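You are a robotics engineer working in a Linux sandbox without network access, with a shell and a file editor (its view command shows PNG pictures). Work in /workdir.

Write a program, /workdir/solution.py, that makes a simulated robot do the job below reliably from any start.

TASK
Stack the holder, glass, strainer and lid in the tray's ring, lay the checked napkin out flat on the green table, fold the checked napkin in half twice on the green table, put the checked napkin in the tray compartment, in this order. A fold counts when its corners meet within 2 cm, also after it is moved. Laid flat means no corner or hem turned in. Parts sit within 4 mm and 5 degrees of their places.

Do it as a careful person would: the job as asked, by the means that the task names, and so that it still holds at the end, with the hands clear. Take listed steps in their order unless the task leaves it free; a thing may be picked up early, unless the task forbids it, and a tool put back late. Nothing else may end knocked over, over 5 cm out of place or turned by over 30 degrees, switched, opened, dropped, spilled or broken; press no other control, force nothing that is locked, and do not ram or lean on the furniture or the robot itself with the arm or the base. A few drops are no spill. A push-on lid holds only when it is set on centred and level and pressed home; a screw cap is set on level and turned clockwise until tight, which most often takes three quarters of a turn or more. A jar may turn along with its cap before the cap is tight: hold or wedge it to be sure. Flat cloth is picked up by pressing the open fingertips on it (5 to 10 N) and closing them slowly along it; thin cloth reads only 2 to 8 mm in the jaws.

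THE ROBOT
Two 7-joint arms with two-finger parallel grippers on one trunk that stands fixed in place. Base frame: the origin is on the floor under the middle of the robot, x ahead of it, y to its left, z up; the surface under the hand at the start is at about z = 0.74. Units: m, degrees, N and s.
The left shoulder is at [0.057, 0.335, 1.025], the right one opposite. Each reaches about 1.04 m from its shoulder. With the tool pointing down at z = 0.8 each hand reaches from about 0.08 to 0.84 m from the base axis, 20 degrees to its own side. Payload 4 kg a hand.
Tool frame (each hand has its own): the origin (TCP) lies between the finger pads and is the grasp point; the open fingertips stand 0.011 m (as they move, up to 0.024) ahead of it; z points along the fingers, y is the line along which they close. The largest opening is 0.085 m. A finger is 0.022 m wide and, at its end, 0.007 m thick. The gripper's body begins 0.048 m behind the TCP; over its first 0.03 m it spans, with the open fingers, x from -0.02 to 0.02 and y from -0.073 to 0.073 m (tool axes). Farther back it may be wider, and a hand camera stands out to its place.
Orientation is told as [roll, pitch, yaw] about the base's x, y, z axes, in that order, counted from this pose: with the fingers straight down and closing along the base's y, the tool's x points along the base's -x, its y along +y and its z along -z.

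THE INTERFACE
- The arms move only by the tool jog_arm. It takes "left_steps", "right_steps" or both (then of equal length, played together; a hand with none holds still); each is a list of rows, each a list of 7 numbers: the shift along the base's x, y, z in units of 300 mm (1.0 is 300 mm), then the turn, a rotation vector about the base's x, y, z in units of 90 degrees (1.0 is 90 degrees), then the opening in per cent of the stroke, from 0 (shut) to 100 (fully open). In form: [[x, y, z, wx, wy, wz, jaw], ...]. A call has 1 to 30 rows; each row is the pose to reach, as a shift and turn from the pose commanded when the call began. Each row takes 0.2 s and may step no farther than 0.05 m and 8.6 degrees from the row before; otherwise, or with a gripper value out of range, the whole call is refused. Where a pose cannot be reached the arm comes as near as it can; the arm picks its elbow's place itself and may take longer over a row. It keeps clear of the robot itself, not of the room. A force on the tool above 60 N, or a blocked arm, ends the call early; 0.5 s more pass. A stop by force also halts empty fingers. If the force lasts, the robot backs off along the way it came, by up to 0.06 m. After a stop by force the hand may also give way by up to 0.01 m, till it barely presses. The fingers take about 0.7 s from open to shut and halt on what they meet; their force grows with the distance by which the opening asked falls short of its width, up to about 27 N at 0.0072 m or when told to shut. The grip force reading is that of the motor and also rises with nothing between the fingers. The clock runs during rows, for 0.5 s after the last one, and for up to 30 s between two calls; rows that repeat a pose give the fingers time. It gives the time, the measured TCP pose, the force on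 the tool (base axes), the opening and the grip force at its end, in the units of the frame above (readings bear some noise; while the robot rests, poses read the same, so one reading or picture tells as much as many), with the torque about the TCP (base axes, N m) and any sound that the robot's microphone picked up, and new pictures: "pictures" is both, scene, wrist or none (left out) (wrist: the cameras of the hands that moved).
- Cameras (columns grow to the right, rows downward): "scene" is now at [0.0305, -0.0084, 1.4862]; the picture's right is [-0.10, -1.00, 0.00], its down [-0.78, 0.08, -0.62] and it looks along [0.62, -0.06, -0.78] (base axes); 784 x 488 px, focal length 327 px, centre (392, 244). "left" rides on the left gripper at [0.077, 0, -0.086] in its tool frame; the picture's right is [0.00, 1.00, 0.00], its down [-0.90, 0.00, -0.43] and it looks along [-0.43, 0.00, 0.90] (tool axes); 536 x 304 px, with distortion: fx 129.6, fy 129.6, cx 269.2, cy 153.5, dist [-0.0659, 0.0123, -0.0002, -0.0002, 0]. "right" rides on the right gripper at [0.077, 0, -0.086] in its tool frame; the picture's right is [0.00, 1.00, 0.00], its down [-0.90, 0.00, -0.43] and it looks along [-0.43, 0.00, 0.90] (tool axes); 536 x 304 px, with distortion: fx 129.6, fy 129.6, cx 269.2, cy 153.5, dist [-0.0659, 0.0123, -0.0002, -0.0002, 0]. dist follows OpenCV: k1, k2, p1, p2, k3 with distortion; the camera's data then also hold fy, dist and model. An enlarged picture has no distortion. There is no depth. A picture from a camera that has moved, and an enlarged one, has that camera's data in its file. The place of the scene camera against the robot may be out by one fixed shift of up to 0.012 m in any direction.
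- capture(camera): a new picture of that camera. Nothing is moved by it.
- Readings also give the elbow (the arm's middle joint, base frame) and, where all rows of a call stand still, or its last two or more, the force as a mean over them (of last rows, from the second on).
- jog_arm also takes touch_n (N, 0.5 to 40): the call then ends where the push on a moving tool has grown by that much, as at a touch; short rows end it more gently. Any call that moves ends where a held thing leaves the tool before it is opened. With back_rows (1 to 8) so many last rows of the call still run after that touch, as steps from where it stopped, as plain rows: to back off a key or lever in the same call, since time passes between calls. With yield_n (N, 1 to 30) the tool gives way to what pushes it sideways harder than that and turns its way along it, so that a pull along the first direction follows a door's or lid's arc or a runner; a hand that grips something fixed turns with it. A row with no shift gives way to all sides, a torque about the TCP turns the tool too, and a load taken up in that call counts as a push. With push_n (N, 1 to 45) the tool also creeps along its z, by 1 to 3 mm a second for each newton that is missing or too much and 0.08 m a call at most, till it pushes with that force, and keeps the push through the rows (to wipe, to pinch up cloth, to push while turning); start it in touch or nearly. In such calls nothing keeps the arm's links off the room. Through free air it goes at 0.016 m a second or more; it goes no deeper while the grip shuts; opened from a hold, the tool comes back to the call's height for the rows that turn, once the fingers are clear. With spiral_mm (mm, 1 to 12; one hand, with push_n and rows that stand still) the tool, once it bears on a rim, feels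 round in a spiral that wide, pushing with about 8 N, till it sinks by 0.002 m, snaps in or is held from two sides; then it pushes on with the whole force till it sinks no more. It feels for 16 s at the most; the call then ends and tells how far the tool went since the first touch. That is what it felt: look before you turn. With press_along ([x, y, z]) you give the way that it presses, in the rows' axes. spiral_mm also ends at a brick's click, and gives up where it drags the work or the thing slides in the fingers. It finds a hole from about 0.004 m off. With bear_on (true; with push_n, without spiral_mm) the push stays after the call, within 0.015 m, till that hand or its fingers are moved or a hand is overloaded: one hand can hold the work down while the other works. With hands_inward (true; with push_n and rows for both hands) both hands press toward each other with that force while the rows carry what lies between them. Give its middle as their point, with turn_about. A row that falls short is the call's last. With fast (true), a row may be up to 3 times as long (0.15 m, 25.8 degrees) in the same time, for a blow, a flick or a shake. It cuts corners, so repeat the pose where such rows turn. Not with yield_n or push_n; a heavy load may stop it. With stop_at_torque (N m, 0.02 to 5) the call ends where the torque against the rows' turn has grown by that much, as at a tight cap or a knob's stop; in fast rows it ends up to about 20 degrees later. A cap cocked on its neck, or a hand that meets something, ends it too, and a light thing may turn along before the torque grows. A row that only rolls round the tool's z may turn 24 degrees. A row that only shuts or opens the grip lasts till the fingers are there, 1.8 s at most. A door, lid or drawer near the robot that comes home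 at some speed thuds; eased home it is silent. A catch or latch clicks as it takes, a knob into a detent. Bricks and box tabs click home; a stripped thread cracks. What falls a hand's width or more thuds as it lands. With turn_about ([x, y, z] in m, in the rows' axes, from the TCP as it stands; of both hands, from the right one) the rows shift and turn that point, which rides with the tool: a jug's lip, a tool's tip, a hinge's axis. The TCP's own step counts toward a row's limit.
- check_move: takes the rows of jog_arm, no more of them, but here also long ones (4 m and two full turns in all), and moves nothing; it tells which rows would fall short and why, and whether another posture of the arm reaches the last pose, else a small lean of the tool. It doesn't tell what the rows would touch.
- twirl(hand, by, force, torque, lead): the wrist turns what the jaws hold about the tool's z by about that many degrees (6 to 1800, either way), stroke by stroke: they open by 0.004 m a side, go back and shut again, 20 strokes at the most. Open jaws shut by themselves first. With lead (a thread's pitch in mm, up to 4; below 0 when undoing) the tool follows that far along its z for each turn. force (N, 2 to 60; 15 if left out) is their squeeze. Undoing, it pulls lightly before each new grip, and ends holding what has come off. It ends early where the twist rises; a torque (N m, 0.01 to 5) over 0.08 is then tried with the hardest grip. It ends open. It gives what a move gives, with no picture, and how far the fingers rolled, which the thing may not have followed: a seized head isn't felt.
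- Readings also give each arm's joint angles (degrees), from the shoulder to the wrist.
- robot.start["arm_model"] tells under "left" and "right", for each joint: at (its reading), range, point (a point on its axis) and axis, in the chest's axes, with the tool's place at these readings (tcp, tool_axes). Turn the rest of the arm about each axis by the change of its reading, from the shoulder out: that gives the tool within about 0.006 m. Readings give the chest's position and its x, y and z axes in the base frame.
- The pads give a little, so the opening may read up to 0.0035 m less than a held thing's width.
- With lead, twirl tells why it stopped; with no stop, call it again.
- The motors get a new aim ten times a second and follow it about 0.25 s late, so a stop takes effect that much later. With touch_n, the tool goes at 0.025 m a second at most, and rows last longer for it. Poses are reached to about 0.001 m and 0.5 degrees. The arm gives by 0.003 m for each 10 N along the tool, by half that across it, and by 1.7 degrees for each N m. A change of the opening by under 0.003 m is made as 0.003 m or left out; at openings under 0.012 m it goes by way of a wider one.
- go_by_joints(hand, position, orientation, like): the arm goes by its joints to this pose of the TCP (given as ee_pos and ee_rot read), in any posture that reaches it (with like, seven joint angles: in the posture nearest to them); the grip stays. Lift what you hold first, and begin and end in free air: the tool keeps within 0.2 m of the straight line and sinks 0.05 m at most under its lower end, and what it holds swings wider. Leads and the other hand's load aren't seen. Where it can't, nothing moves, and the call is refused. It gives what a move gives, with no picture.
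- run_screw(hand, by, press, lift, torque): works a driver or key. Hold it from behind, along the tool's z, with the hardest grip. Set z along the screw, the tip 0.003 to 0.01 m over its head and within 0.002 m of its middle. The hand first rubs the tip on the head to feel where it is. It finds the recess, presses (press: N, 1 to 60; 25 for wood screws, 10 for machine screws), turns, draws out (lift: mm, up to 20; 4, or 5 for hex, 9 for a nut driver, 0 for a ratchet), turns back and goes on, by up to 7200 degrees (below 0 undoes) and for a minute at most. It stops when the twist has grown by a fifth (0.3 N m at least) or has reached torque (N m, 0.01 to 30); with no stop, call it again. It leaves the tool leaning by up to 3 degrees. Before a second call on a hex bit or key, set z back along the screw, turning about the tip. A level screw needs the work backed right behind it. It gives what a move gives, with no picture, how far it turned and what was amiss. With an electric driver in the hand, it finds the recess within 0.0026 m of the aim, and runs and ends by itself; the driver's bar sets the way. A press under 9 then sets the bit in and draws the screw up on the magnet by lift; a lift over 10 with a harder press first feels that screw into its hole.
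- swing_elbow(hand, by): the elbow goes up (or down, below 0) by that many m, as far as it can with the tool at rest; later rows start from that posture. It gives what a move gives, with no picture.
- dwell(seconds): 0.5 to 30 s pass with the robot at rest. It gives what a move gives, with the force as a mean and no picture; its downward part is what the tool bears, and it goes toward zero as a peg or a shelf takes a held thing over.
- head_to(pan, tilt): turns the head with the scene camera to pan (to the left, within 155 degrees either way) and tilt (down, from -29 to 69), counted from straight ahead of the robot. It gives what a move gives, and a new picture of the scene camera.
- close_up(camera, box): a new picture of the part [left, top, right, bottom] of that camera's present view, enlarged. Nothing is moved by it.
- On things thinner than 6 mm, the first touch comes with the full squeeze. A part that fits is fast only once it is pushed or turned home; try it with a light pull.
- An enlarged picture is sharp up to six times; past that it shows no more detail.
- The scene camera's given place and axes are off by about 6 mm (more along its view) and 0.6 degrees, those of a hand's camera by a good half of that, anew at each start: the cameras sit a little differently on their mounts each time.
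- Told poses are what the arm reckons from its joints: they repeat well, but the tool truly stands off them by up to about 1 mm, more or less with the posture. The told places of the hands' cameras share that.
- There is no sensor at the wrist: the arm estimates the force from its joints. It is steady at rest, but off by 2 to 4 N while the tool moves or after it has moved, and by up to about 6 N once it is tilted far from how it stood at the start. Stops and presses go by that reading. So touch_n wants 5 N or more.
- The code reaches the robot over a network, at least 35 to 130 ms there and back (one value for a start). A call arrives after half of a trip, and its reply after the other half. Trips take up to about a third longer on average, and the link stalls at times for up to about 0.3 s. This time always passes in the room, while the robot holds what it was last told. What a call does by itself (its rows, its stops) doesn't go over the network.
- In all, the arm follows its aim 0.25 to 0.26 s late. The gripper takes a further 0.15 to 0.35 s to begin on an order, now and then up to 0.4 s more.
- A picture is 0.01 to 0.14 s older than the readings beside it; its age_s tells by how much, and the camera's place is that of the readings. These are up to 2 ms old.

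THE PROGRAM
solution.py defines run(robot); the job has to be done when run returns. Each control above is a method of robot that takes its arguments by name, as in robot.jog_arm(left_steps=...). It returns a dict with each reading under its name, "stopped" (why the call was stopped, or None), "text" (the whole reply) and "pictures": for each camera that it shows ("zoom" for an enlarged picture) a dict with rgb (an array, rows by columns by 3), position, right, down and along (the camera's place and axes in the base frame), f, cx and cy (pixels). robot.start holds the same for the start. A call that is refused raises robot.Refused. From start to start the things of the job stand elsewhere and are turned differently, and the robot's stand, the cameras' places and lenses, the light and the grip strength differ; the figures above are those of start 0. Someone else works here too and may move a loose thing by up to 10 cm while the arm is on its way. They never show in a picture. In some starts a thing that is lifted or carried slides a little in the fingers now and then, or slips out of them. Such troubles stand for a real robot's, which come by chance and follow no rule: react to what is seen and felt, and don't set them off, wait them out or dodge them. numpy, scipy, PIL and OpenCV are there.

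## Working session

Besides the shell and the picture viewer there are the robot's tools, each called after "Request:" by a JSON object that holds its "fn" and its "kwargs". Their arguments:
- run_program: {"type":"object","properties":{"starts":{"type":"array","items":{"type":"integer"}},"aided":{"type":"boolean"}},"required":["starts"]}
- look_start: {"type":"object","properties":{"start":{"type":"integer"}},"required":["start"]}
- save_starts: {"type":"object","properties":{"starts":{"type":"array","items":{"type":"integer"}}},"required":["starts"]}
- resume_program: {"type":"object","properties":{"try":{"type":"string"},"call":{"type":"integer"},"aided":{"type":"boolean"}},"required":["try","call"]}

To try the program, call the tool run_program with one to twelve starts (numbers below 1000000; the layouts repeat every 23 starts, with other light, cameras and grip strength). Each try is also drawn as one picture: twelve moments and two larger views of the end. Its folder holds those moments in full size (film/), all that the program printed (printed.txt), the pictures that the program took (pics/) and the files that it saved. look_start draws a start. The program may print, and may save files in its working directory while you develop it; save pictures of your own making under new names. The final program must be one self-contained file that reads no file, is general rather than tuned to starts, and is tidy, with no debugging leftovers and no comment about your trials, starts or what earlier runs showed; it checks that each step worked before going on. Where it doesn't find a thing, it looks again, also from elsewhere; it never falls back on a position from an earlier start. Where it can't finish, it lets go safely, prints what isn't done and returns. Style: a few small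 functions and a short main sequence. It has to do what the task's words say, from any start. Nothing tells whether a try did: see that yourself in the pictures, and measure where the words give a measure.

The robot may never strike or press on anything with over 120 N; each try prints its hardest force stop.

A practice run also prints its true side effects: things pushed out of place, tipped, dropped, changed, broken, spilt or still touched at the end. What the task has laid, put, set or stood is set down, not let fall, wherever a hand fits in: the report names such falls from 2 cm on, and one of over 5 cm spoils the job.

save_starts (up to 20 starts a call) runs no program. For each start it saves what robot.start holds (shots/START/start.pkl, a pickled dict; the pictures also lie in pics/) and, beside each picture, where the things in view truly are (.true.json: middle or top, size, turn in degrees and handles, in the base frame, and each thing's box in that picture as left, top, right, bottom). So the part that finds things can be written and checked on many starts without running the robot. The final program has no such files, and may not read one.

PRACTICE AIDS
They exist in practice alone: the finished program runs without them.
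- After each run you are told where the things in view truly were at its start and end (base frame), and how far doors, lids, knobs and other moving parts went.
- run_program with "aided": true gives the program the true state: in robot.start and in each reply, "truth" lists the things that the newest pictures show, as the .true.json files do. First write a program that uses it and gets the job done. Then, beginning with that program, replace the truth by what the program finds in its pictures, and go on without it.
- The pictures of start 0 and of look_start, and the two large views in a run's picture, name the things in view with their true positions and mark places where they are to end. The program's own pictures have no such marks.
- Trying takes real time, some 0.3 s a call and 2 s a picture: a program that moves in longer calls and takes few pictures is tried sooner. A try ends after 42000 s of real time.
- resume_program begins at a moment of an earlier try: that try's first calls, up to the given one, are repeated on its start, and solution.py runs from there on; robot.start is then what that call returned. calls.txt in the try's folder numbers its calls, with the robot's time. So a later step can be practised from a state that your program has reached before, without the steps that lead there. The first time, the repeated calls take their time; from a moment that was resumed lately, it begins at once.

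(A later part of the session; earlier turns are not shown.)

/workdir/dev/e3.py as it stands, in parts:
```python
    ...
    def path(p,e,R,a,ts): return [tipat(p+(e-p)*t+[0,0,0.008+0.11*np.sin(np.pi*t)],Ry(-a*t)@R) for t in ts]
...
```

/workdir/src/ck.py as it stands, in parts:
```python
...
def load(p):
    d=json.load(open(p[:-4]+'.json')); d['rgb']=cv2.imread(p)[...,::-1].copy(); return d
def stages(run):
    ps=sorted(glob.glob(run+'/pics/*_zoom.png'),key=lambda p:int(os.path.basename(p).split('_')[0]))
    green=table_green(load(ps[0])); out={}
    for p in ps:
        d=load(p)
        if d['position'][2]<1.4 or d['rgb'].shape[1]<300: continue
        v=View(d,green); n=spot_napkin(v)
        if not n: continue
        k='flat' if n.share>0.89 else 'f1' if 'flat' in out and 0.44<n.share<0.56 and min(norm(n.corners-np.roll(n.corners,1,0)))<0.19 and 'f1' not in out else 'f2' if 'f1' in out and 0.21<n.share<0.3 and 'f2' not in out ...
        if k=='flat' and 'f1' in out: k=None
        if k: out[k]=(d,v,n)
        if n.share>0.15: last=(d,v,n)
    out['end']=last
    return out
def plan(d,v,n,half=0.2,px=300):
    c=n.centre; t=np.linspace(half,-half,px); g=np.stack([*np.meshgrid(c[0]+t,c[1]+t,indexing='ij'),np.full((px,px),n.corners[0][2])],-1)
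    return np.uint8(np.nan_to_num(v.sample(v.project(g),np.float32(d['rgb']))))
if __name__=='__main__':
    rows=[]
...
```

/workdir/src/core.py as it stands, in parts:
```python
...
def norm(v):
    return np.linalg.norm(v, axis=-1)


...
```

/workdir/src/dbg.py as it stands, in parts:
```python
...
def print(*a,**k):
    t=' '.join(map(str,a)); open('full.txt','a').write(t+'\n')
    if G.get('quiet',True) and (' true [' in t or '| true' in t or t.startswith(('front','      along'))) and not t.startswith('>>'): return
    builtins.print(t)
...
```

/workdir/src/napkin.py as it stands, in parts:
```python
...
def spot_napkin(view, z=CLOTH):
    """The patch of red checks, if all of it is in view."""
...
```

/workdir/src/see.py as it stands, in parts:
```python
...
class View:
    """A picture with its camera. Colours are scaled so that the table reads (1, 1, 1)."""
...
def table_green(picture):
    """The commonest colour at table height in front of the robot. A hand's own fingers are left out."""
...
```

View /tmp/a.png

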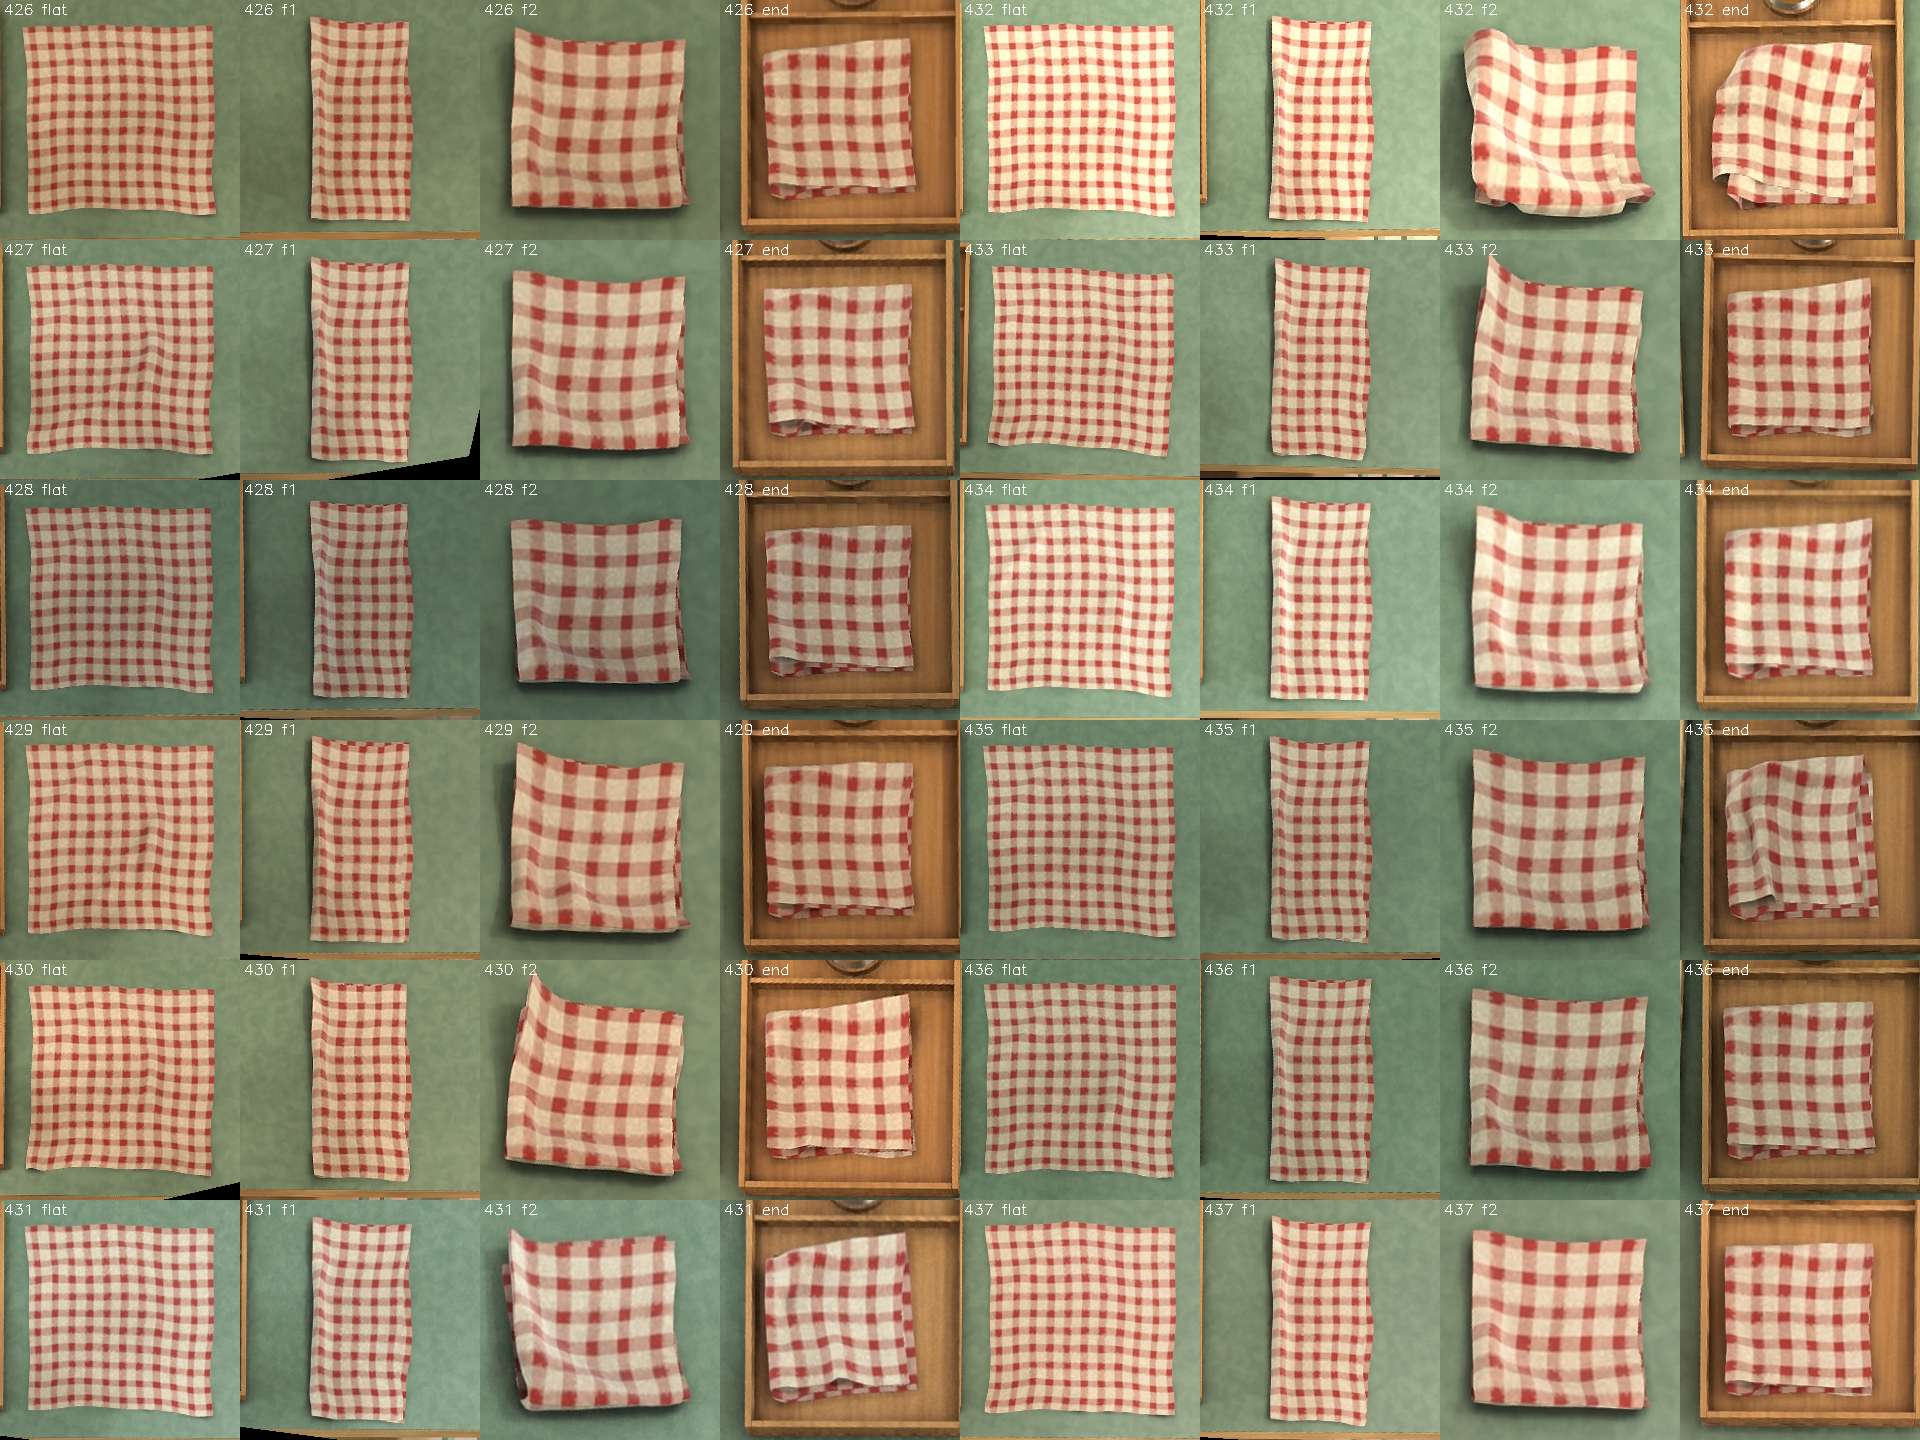

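```bash
cd /workdir/runs; head -c 600 121_start432/calls.txt; echo; ls 121_start432 ; wc -l 121_start43*/calls.txt; sed -n 150,175p 121_start432/calls.txt | cut -c1-220
```

```text
1 0.1 s close_up
2 0.5 s close_up
3 5.2 s jog_arm
4 8.9 s jog_arm
5 9.0 s close_up
6 9.5 s close_up
7 9.8 s close_up
8 9.9 s close_up
9 13.4 s jog_arm
10 13.5 s close_up
11 14.7 s jog_arm
12 17.5 s jog_arm
13 17.6 s close_up
14 17.7 s close_up
15 31.4 s jog_arm
16 31.5 s close_up
17 31.6 s close_up
18 37.0 s jog_arm
19 37.1 s close_up
20 37.2 s close_up
21 42.8 s jog_arm
22 42.9 s close_up
23 43.0 s close_up
24 46.9 s jog_arm
25 47.0 s close_up
26 47.1 s close_up
27 48.9 s jog_arm
28 51.4 s jog_arm
29 53.3 s jog_arm
30 53.4 s close_up
31 54.8 s jog_arm
32 56.5 s jog_arm
33 58.1 s jog_arm
34 58
calls.txt
film
film.png
pics
printed.txt
solution.py
  247 121_start430/calls.txt
  338 121_start431/calls.txt
  395 121_start432/calls.txt
  198 121_start433/calls.txt
  203 121_start434/calls.txt
  207 121_start435/calls.txt
  199 121_start436/calls.txt
  202 121_start437/calls.txt
 1989 total
150 196.6 s jog_arm
151 199.5 s jog_arm
152 199.6 s close_up
153 201.7 s jog_arm
154 203.7 s jog_arm
155 203.8 s close_up
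156 205.8 s jog_arm
157 206.9 s jog_arm
158 208.1 s jog_arm
159 209.5 s jog_arm
160 211.9 s jog_arm
161 212.0 s close_up
162 214.4 s jog_arm
163 216.3 s jog_arm
164 216.4 s close_up
165 216.5 s close_up
166 216.6 s close_up
167 218.1 s jog_arm
168 218.2 s close_up
169 219.4 s jog_arm
170 221.0 s jog_arm
171 222.0 s jog_arm
172 227.8 s jog_arm
173 229.6 s jog_arm
174 230.4 s jog_arm
175 232.1 s jog_arm
```

```bash
cd /workdir/src; cat dbg.py lay.py xs.py | cut -c1-260
```

```text
import pickle, time, traceback
def truth(r): return {t['name']:t for t in r.get('truth',[])}
def show(a,h,tag=''):
    l=a.state; print(f"{l['time_s']} {tag} {h} p={l[h+'_ee_pos']} r={l[h+'_ee_rot']} F={l[h+'_force']} w={l[h+'_gripper_width']} g={l[h+'_gripper_force']}")
def pack(pic):
    d={k:v for k,v in pic.items() if k!='rgb'}; d['png']=cv2.imencode('.png',pic['rgb'])[1]; return d
np.set_printoptions(precision=4,suppress=True,linewidth=170)
NAMES={'holder':'glass holder','glass':'tea glass','strainer':'tea strainer','lid':'strainer lid','ring':'tea tray'}
LOG={'pics':[],'notes':[]}; TRUTH={}; G={}
def now(): return G['arms'].state['time_s']
def spy(robot):
    orig=robot.close_up
    class R:
        def __getattr__(s,k): return getattr(robot,k)
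        def close_up(s,**kw):
            r=orig(**kw); d=pack(r['pictures']['zoom']); d.update(cam=kw['camera'],box=kw['box'],truth=truth(r),t=now()); LOG['pics'].append(d); TRUTH.update(truth(r)); return r
        def jog_arm(s,**kw):
            r=robot.jog_arm(**kw)
            if r['stopped'] and 'touch_n' not in kw: print(r['time_s'],'  STOP',r['stopped'][:160])
            for x in r['text'].split('\n'):
                if 'reach' in x or 'sound' in x.lower() or 'left the' in x: print(r['time_s'],'  !',x[:160])
            return r
        def swing_elbow(s,**kw):
            e=G['arms'].state[kw['hand']+'_elbow']; r=robot.swing_elbow(**kw); print(now(),'  elbow',kw['hand'],np.round(e,2),np.round(r[kw['hand']+'_elbow'],2)); return r
        def go_by_joints(s,**kw): print(now(),'  BY JOINTS',kw['hand']); return robot.go_by_joints(**kw)
    TRUTH.update(truth(robot.start)); LOG['truth0']=dict(TRUTH); LOG['start']={k:pack(v) for k,v in robot.start['pictures'].items()}
    return R()
def hook(owner,name,after=None,before=None):
    get,put=(owner.__getitem__,owner.__setitem__) if isinstance(owner,dict) else (lambda k:getattr(owner,k),lambda k,v:setattr(owner,k,v))
    f=get(name)
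    def g(*a,**k):
        if before: before(*a,**k)
        r=f(*a,**k)
        if after:
            try: after(r,*a,**k)
            except Exception: traceback.print_exc()
        return r
    put(name,g)
def note(tag,part,ref=None):
    t=TRUTH.get(NAMES[part.shape.name])
    LOG['notes'].append(dict(tag=tag,name=part.shape.name,n=len(LOG['pics']),foot=part.foot,axis=part.axis,truth=t,pose=G['arms'].pose('left'),ref=ref))
    print(f"{now()} {tag} {part.shape.name} mid {part.middle} tilt {angle(part.axis,UP):.1f} sc {part.score:.2f}",'' if part.handle is None else 'h %.0f'%heading(part.handle),'' if ref is None else f'off {np.round((part.foot-ref)*1000,1)}','| true',t and (t.ge
def dump():
    LOG.update(fix=G['eyes'].fix,green=G['eyes'].green)
    if 'f' in G: LOG.update(tray=G['f'].tray,marks=G['f'].marks)
    pickle.dump(LOG,open('log.pkl','wb'))
def corners():
    t=TRUTH.get('checked napkin')
    if not t: return None,''
    c=np.array(t['own_corners']); return c,f"true {c.tolist()} sides {np.round(norm(c-np.roll(c,-1,0))*1000)} diag {np.round(norm(c[:2]-c[2:])*1000)} top {t['top_z']} open {t['lies_open']}"
def seen(n,f):
    c,txt=corners(); LOG['notes'].append(dict(tag='look',name='napkin',n=len(LOG['pics']),corners=n.corners,truth=TRUTH.get('checked napkin')))
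    e='' if c is None or n.share<0.53 else np.round([(q-c[norm(c-q).argmin()])[:2]*1000 for q in n.corners]).astype(int).tolist()
    print(f"{now()} look {txt}\n      seen {np.round(n.corners[:,:2],3).tolist() if c is None or n.share<0.53 else ''} share {n.share:.3f} err {e} checks {[round(float(np.ptp(n.ruler(k)[1])),2) for k in range(4)]} sharp {[round(float(n.sharpness(k))*1000,1) fo
def peek(f,tag):
    f.eyes.look('scene',f.middle+[0,0.05,0.04],0.25); c,txt=corners()
    LOG['notes'].append(dict(tag=tag,name='napkin',n=len(LOG['pics']),corners=None,truth=TRUTH.get('checked napkin'))); print(now(),tag,txt); return c
def pinched(r,f,holds,*a,**k):
    A=f.arms; hs=list(holds); way=unit(holds['right'][0]-holds['left'][0]) if len(hs)==2 else towards(-90)
    print(now(),'pinch',r,[(A.width(h),A.state[h+'_gripper_force'],A.state[h+'_force'][2]) for h in hs],'drift',[round(float((f.tips(h)-holds[h][0])@leftward(way))*1000,1) for h in hs])
    c=peek(f,'pinched')
    if c is not None: print('      along',np.round((c-f.tips(hs[0]))@leftward(way)*1000).tolist())
    if len(hs)==1: rel('scooped')
def rel(tag):
    c,_=corners()
    if c is None: return
    d=lambda a,b:np.round((c[a]-c[b])*1000).astype(int).tolist()
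    print(f'>> {tag}: c3-c0 {d(3,0)} c2-c1 {d(2,1)} c1-c0 {d(1,0)} c2-c0 {d(2,0)} max {round(max(norm(a-b) for a in c for b in c)*1000)}')
def sighted(r,f,ends,mark,*a):
    print(now(),'sight',mark,'shift',None if r is None else [np.round((a-b)[:2]*1000,1).tolist() for a,b in zip(r,ends)],'ends',None if r is None else np.round(r,4)[:,:2].tolist())
    if r is not None and norm(r[0]-r[1])<0.2:
        v=G['view']; w=unit(r[0]-r[1]); hem=f.marks[0]-5.34
        s=[way_to_mark(v,r[1]+0.045*w,w,sg*leftward(w),hem+0.045/CHECK) for sg in (1,-1)]; print('      stagger',np.round(np.array(s)*1000,1))
def swung(r,f,stations,*a,**k):
    if len(stations)==1 and stations[0][1]==HANG and stations[0][3]==0: peek(f,'hang'); rel('hang'); print('      grips',[(f.arms.width(h),f.arms.state[h+'_gripper_force']) for h in HANDS])
def watch(arms,tray):
    st=Sighting(Shape('s',[(34,0),(34,132)],[(1,1)],(1,1),[(0,1)]*3,clear=True),on_tray(tray,RING_PLACE),UP); rows=arms.rows
    def spied(paths,step,swing):
        r=rows(paths,step,swing)
        for h in r:
            g=min(st.gap(hand_points(p,a,j/100*STROKE)) for p,a,j in r[h])
            if g<0.028: print(f'{now()}   NEAR stack {h} {g:.3f}')
        return r
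    arms.rows=spied
def hooks():
    g=globals()
    hook(Arms,'__init__',lambda r,a,*_:G.update(arms=a)); hook(Eyes,'__init__',lambda r,e,*_:G.update(eyes=e))
    hook(Eyes,'look',lambda r,*a:G.update(view=r))
    hook(g,'survey',lambda r,a,e:print(now(),'tray',r,{k:np.round(v*1000,1).tolist() for k,v in e.fix.items()},(TRUTH.get('tea tray') or {}).get('centre')))
    hook(g,'fit_tray',lambda r,v,k=None:G.setdefault('trays',[]).append(r and np.round(r[0]*[1000,1000,1],1).tolist()))
    hook(Stacker,'build',lambda r,s:print('trays',G['trays']))
    hook(g,'measure',lambda r,p,*a:note('measure',r,p.foot)); hook(g,'spot',lambda r,*a:note('spot',r))
    hook(Stacker,'pick',lambda r,s,p,h,a:show(s.arms,'left',('picked' if r else 'MISSED')+(' top' if h is p.shape.hold else ' WAIST')))
    hook(Stacker,'lower',lambda r,s,p:show(s.arms,'left','lowered' if r else 'NOT HOME'))
    hook(Stacker,'seated',lambda r,s,sh,*a:print(now(),'seated',sh.name,r,'real',round(time.time()-G['t0'])))
    hook(Folder,'__init__',lambda r,f,a,e,t:(G.update(f=f),watch(a,t),print('front',f.front,'left',f.left)))
    hook(Folder,'look',seen); hook(Folder,'gather',pinched); hook(Folder,'sight',sighted); hook(Folder,'swing',swung)
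    hook(Folder,'press_on',lambda r,*a:r or print(now(),'MOVED'))
    for k in ('lay_flat','fold_once','fold_again','put_away'): hook(Folder,k,lambda r,f,k=k:(print(now(),'==',k,'done; real',round(time.time()-G['t0'])),k=='lay_flat' or rel(k)))
def resume(robot,run):
    import glob
    o=pickle.load(open(glob.glob(f'/workdir/runs/{run}*/log.pkl')[0],'rb'))
    st=dict(robot.dwell(seconds=0.5)); st['pictures']={c:robot.capture(camera=c)['pictures'][c] for c in CAMERAS}
    robot.start=st; arms=Arms(robot); eyes=Eyes(robot,arms); eyes.fix=o['fix']; eyes.green=o['green']
    return arms,eyes,o
job=run
def run(robot):
    G['t0']=time.time(); robot=spy(robot); hooks()
    try: dev(robot)
    except Trouble as e: print('TROUBLE',e)
    finally: dump(); print('real',time.time()-G['t0'])
def dev(robot): job(robot)
def folder(robot,run,look=True):
    arms,eyes,o=resume(robot,run); sb=Folder.stand_back; Folder.stand_back=lambda s:None
    tf=table_front; globals()['table_front']=lambda v,t:round((t[0]-0.205)/0.025)*0.025-0.002
    f=Folder(arms,eyes,o['tray']); Folder.stand_back=sb; f.marks=o['marks']
    if look: f.look()
    return f

import builtins
def print(*a,**k):
    t=' '.join(map(str,a)); open('full.txt','a').write(t+'\n')
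    if G.get('quiet',True) and (' true [' in t or '| true' in t or t.startswith(('front','      along'))) and not t.startswith('>>'): return
    builtins.print(t)
def variant():
    import glob
    done=''.join(open(p).read() for p in glob.glob('/workdir/runs/0[3-9]*/printed.txt')+glob.glob('/workdir/runs/[1-9]*/printed.txt'))
    for k,v in V.items():
        if f'VARIANT {k} ' not in done: print('VARIANT',k,v); return v
    raise Trouble('no variant left')
def stage(f,tag,wrist=False):
    peek(f,tag); c,_=corners(); L,R=f.tips('left'),f.tips('right'); w=unit(level(R-L)); n=leftward(w)
    if c is None: return
    d=lambda a,b:np.round(np.array([(c[a]-c[b])@w,(c[a]-c[b])@n,c[a][2]-c[b][2]])*1000).astype(int).tolist()
    lean=[[round(float(np.degrees(np.arcsin(f.arms.pose(h)[1][:,2]@u)))) for u in (w,n)] for h in HANDS]
    print(f">> {tag}: c3-c0 {d(3,0)} c2-c1 {d(2,1)} back {np.round((L-c)@n*1000).astype(int).tolist()} z {np.round((c[:,2]-TABLE)*1000).astype(int).tolist()} lean {lean}")
    if wrist:
        for h in HANDS: f.eyes.look(h)
LAYOUTS=np.array([[0.632,-0.328],[0.562,-0.107],[0.634,-0.294],[0.639,-0.208],[0.623,-0.239],[0.629,-0.196],[0.642,-0.208],[0.581,-0.125],[0.64,-0.091],[0.666,-0.23],[0.713,-0.197],[0.706,-0.291],[0.677,-0.258],[0.675,-0.157],[0.684,-0.291],[0.603,-0.328],[0.6
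def layout(): return int(norm(LAYOUTS-LOG['truth0']['checked napkin']['centre'][:2]).argmin())
def print(*a,**k):
    t=' '.join(map(str,a)); open('full.txt','a').write(t+'\n')
    if t.startswith(('TROUBLE','Stopped','The job')) or (G.get('loud') and t.startswith('##')): builtins.print(t[:200])
def packet(f,tag,way,look=True):
    if look: peek(f,tag)
    c,_=corners(); a=-towards(way); s=leftward(a)
    d=[[int(round(1000*(c[k]-c[0])@u)) for k in (3,2,1)] for u in (a,s)]
    print(f'## {tag} along {d[0]} lat {d[1]} max {round(max(norm(p-q) for p in c for q in c)*1000)}')
def cloth_only(robot):
    arms=Arms(robot); eyes=Eyes(robot,arms); st=Stacker(arms,eyes,survey(arms,eyes)); st.find_ring(); st.rise()
    return Folder(arms,eyes,st.tray)
def tracer():
    def after(r,a,paths,*x,**k):
        if G.get('trace') and paths: print('   trace',now(),[(round(a.jaw[h]),round(a.width(h)*1e4),round(a.state[h+'_gripper_force']),round(a.state[h+'_force'][2]),round(float((a.pose(h)[0]+a.pose(h)[1][:,2]*fingertips(a.width(h)))[2]*1000-740),1)) for h in H
    hook(Arms,'go',after)
    hook(Folder,'gather',lambda *a,**k:G.update(trace=False),lambda *a,**k:G.update(trace=True))
def pick(order,**factors):
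    L=layout(); k=order.index(L); v={n:x[k%len(x)] for n,x in factors.items()}; print('## layout',L,v); return v
def frame(f,tag,cam=False):
    f.eyes.look('scene',level(f.tips('left'))+[0.03,-0.05,0.76],0.16); c,_=corners()
    way=yaw_of(f.arms.pose('left')[1])-90; a=-towards(way); s=leftward(a); t=f.tips('left')
    if c is None: return print('##',tag,'unseen')
    print(f"## {tag} tip {np.round(t*1000).astype(int).tolist()} way {wrap(way):.0f} c0 {[int(round(1000*(c[0]-t)@u)) for u in (a,s)]} along {[int(round(1000*(c[k]-c[0])@a)) for k in (3,2,1)]} lat {[int(round(1000*(c[k]-c[0])@s)) for k in (3,2,1)]} z {np.round
def staged(f,every=3):
    fo=f.arms.follow
    def follow(paths,step):
        p=paths['left']; frame(f,'t0')
        for k in range(0,len(p),every): fo({'left':p[k:k+every]},step); frame(f,f't{k+every}')
        return True
    f.arms.follow=follow
def finish(f):
    f.middle=on_tray(f.tray,COMPARTMENT+0.012*UP); f.park['left']=f.middle+[-0.05,0.3,0.22],tool(-255); f.look(); packet(f,'final',85,False)
    c,_=corners(); print('## top',TRUTH['checked napkin']['top_z'],'box',np.round((f.napkin.corners-f.middle)[:,:2]*1000).astype(int).tolist())
def state(f,tag,way=180):
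    f.look(); packet(f,tag+f" top {TRUTH['checked napkin']['top_z']}",way,False)
def pat(f,a,b,jaw=0,force=6,slide=None):
    c=f.napkin.corners; p=c[0]+a*unit(c[3]-c[0])+b*unit(c[1]-c[0])
    holds={'left':(p,within_reach('left',p+0.04*UP,tool(-90),towards(180)))}
    pressing=f.press_on(holds,jaw,force); f.arms.go({'left':[()]*3},**pressing)
    if slide is not None: f.arms.go({'left':[(f.arms.pose('left')[0]+slide,)]},step=0.006,**pressing)
def towing_old(start, ahead, end):
    """Points on a smooth way from start to end, each with the heading of a napkin that trails behind it."""
    t = np.linspace(0, 1, 200)[:, None]
    lead = min(0.1, (end[1] - start[1]) / 3)
    out, bend = start + lead * ahead, np.array([end[0] - lead / 2, start[1] + lead, 0])
    points = level((1 - t) ** 3 * start + 3 * t * (1 - t) ** 2 * out + 3 * t ** 2 * (1 - t) * bend + t ** 3 * end)
    way = [(points[0], heading(ahead))]
    for before, point in zip(points, points[1:]):
        ahead = unit(point - before + TRAIL * ahead)
        if norm(point - way[-1][0]) > 0.016:
            way.append((point, heading(ahead)))
    return way + [(points[-1], heading(ahead))]


def filming(f):
    G['c']=corners()[0]; edge=f.napkin.span(f.napkin.centre,towards(180))[1]
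    f.arms.travel({'left':(level(edge)+[0,0.17,0.90],tool(-90,-50))},jaw=100); f.arms.move('left',level(edge)+[0,0.17,0.805])
    def after(r,a,paths,*x,**k):
        if 'right' in paths and f.tips('right')[2]<0.775:
            f.eyes.look('left',level(edge)+[0.02,0,0.75],0.035); f.eyes.look('scene',level(edge)+[0.06,0,0.75],0.11); c,_=corners()
            print('##',now(),round(a.jaw['right']),round(a.width('right')*1e4),round(a.state['right_gripper_force']),np.round(a.state['right_force']),None if c is None else np.round((c[[0,3,2,1],:2]-G['c'][[0,3,2,1],:2])*1000).astype(int).T.tolist())
    hook(Arms,'go',after)
def scoop3(f,inside,stages,force=8,lift=3,h='right'):
    """stages: lists of (inner finger shift, jaw, roll)"""
    A=f.arms; corners=f.napkin.corners
    ahead=max(-leftward(unit(np.roll(corners,-1,0)-corners)),key=lambda o:o@towards(180))
    edge,axes=f.napkin.span(f.napkin.centre,ahead)[1],tool(heading(ahead)+90)
    axes=within_reach(h,edge+0.04*UP,axes,ahead)
    f.hover({h:(edge,axes)},50,0.81); edge=cloth_edge(f.eyes.look(h,edge,0.05),edge,-ahead)
    def pose(inner,jaw,roll):
        x=turn(leftward(ahead),roll)@axes; return inner-fingertip(x,jaw,-ahead),x,jaw
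    def inner():
        p,x=A.pose(h); return p+fingertip(x,A.jaw[h],-ahead)
    s0=stages[0][0]; at=level(edge)-inside/1000*ahead
    A.go({h:[pose(at+UP*0.785,*s0[1:])]}); off=max(0,A.state[h+'_force'][2])
    A.go({h:[pose(at+UP*(TABLE+0.007),*s0[1:])]},step=0.021)
    for st in stages:
        z=inner()[2]
        with suppress(Slipped): A.go({h:[pose(at+UP*z-ahead*s/1000+0.001*(k%2==0)*leftward(ahead),j,r) for k,(s,j,r) in enumerate(st)]},push_n=force+off,press_along=[0,0,-1])
    with suppress(Slipped): A.go({h:[(A.pose(h)[0]+lift/1000*UP,),(None,None,0)]})
    return ahead
def which(V):
    import glob
    done=''.join(open(p).read() for p in glob.glob('/workdir/runs/09[7-9]*/printed.txt')+glob.glob('/workdir/runs/1*/printed.txt'))
    k=next(k for k in V if f'VARIANT {k} ' not in done); print('## VARIANT',k,'.'); return V[k]
```

```bash
cd /workdir/src; cat > /tmp/m.py <<'E'
import sys,glob,json,os
sys.argv=sys.argv
exec(open('ck.py').read().split("if __name__")[0])
def seq(run):
    ps=sorted(glob.glob(run+'/pics/*_zoom.png'),key=lambda p:int(os.path.basename(p).split('_')[0]))
    green=table_green(load(ps[0])); out=[]; flat=False; on=False
    for p in ps:
        d=load(p)
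        if d['position'][2]<1.4: continue
        v=View(d,green); n=spot_napkin(v)
        if n and n.share>0.89: flat=True
        if flat and n and 0.44<n.share<0.56 and min(norm(n.corners-np.roll(n.corners,1,0)))<0.19: 
            if not on: n0=n
            on=True
        if on:
            im=plan(d,v,n0,0.2,220); cv2.putText(im,os.path.basename(p)[:3],(3,14),0,0.5,(255,255,255),1); out.append(im)
    return out
ims=[]
for r in sys.argv[1:]:
    s=seq(glob.glob('/workdir/runs/'+r)[0]); s+=[np.zeros_like(s[0])]*(-len(s)%9); ims+=s
cv2.imwrite('/tmp/a.png',np.vstack([np.hstack(ims[i:i+9]) for i in range(0,len(ims),9)])[...,::-1]); print(len(ims))
E
python3 /tmp/m.py 121_start432; for s in 431 432; do awk '{print $4}' ../runs/121_start$s/calls.txt | uniq -c | tail -150 | awk '{printf "%s%s ", substr($2,1,1),$1}'; echo; done
```

```text
45
c2 j2 c4 j1 c1 j2 c2 j1 c2 j1 c2 j3 c1 j3 c2 j1 c2 j5 c3 j2 c2 j1 c2 j3 c1 j3 c2 j5 c3 j1 c2 j1 c2 j3 c1 j3 c2 j5 c3 j1 c2 j1 c2 j3 c1 j3 c2 j5 c3 j2 c2 j2 c1 j5 c1 j2 c1 j5 c1 j2 c1 j5 c1 j2 c3 j1 c1 j12 c1 j1 s1 j1 c2 j1 c1 j10 c1 j2 c1 j5 c1 j2 c1 j5 c1 j2 c2 j1 c1 j9 c1 j2 c1 j5 c1 j2 c1 j5 c1 j2 c2 j1 c1 j9 c1 j2 c1 j5 c1 j2 c1 j5 c1 j2 c2 j1 c1 j10 c1 j2 c1 j5 c1 j2 c1 j5 c1 j2 c2 j1 c1 j10 c1 j1 s1 c1 j3 c1 j1 c1 j9 c3 
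c2 j5 c3 j2 c2 j1 c2 j3 c1 j4 c3 j1 c2 j1 c2 j3 c1 j3 c2 j5 c3 j1 c2 j1 c2 j3 c1 j3 c2 j5 c3 j1 c2 j1 c2 j3 c1 j3 c2 j5 c3 j2 c2 j2 c1 j5 c1 j2 c1 j5 c1 j2 c1 j5 c1 j2 c3 j1 c1 j12 c1 j2 c2 j1 c1 j9 c1 j2 c1 j5 c1 j1 s1 j1 c1 j5 c1 j2 c2 j1 c1 j10 c1 j2 c1 j5 c1 j2 c1 j5 c1 j2 c2 j1 c1 j10 c1 j2 c1 j5 c1 j2 c1 j5 c1 j2 c2 j1 c1 j9 c1 j2 c1 j5 c1 j2 c1 j5 c1 j2 c2 j1 c1 j10 c1 j2 c1 j5 c1 j2 c1 j5 c1 j1 s1 j1 c2 j1 c1 j10 c1 j1 s1 c1 j3 c1 j1 c1 j10 c3 
```

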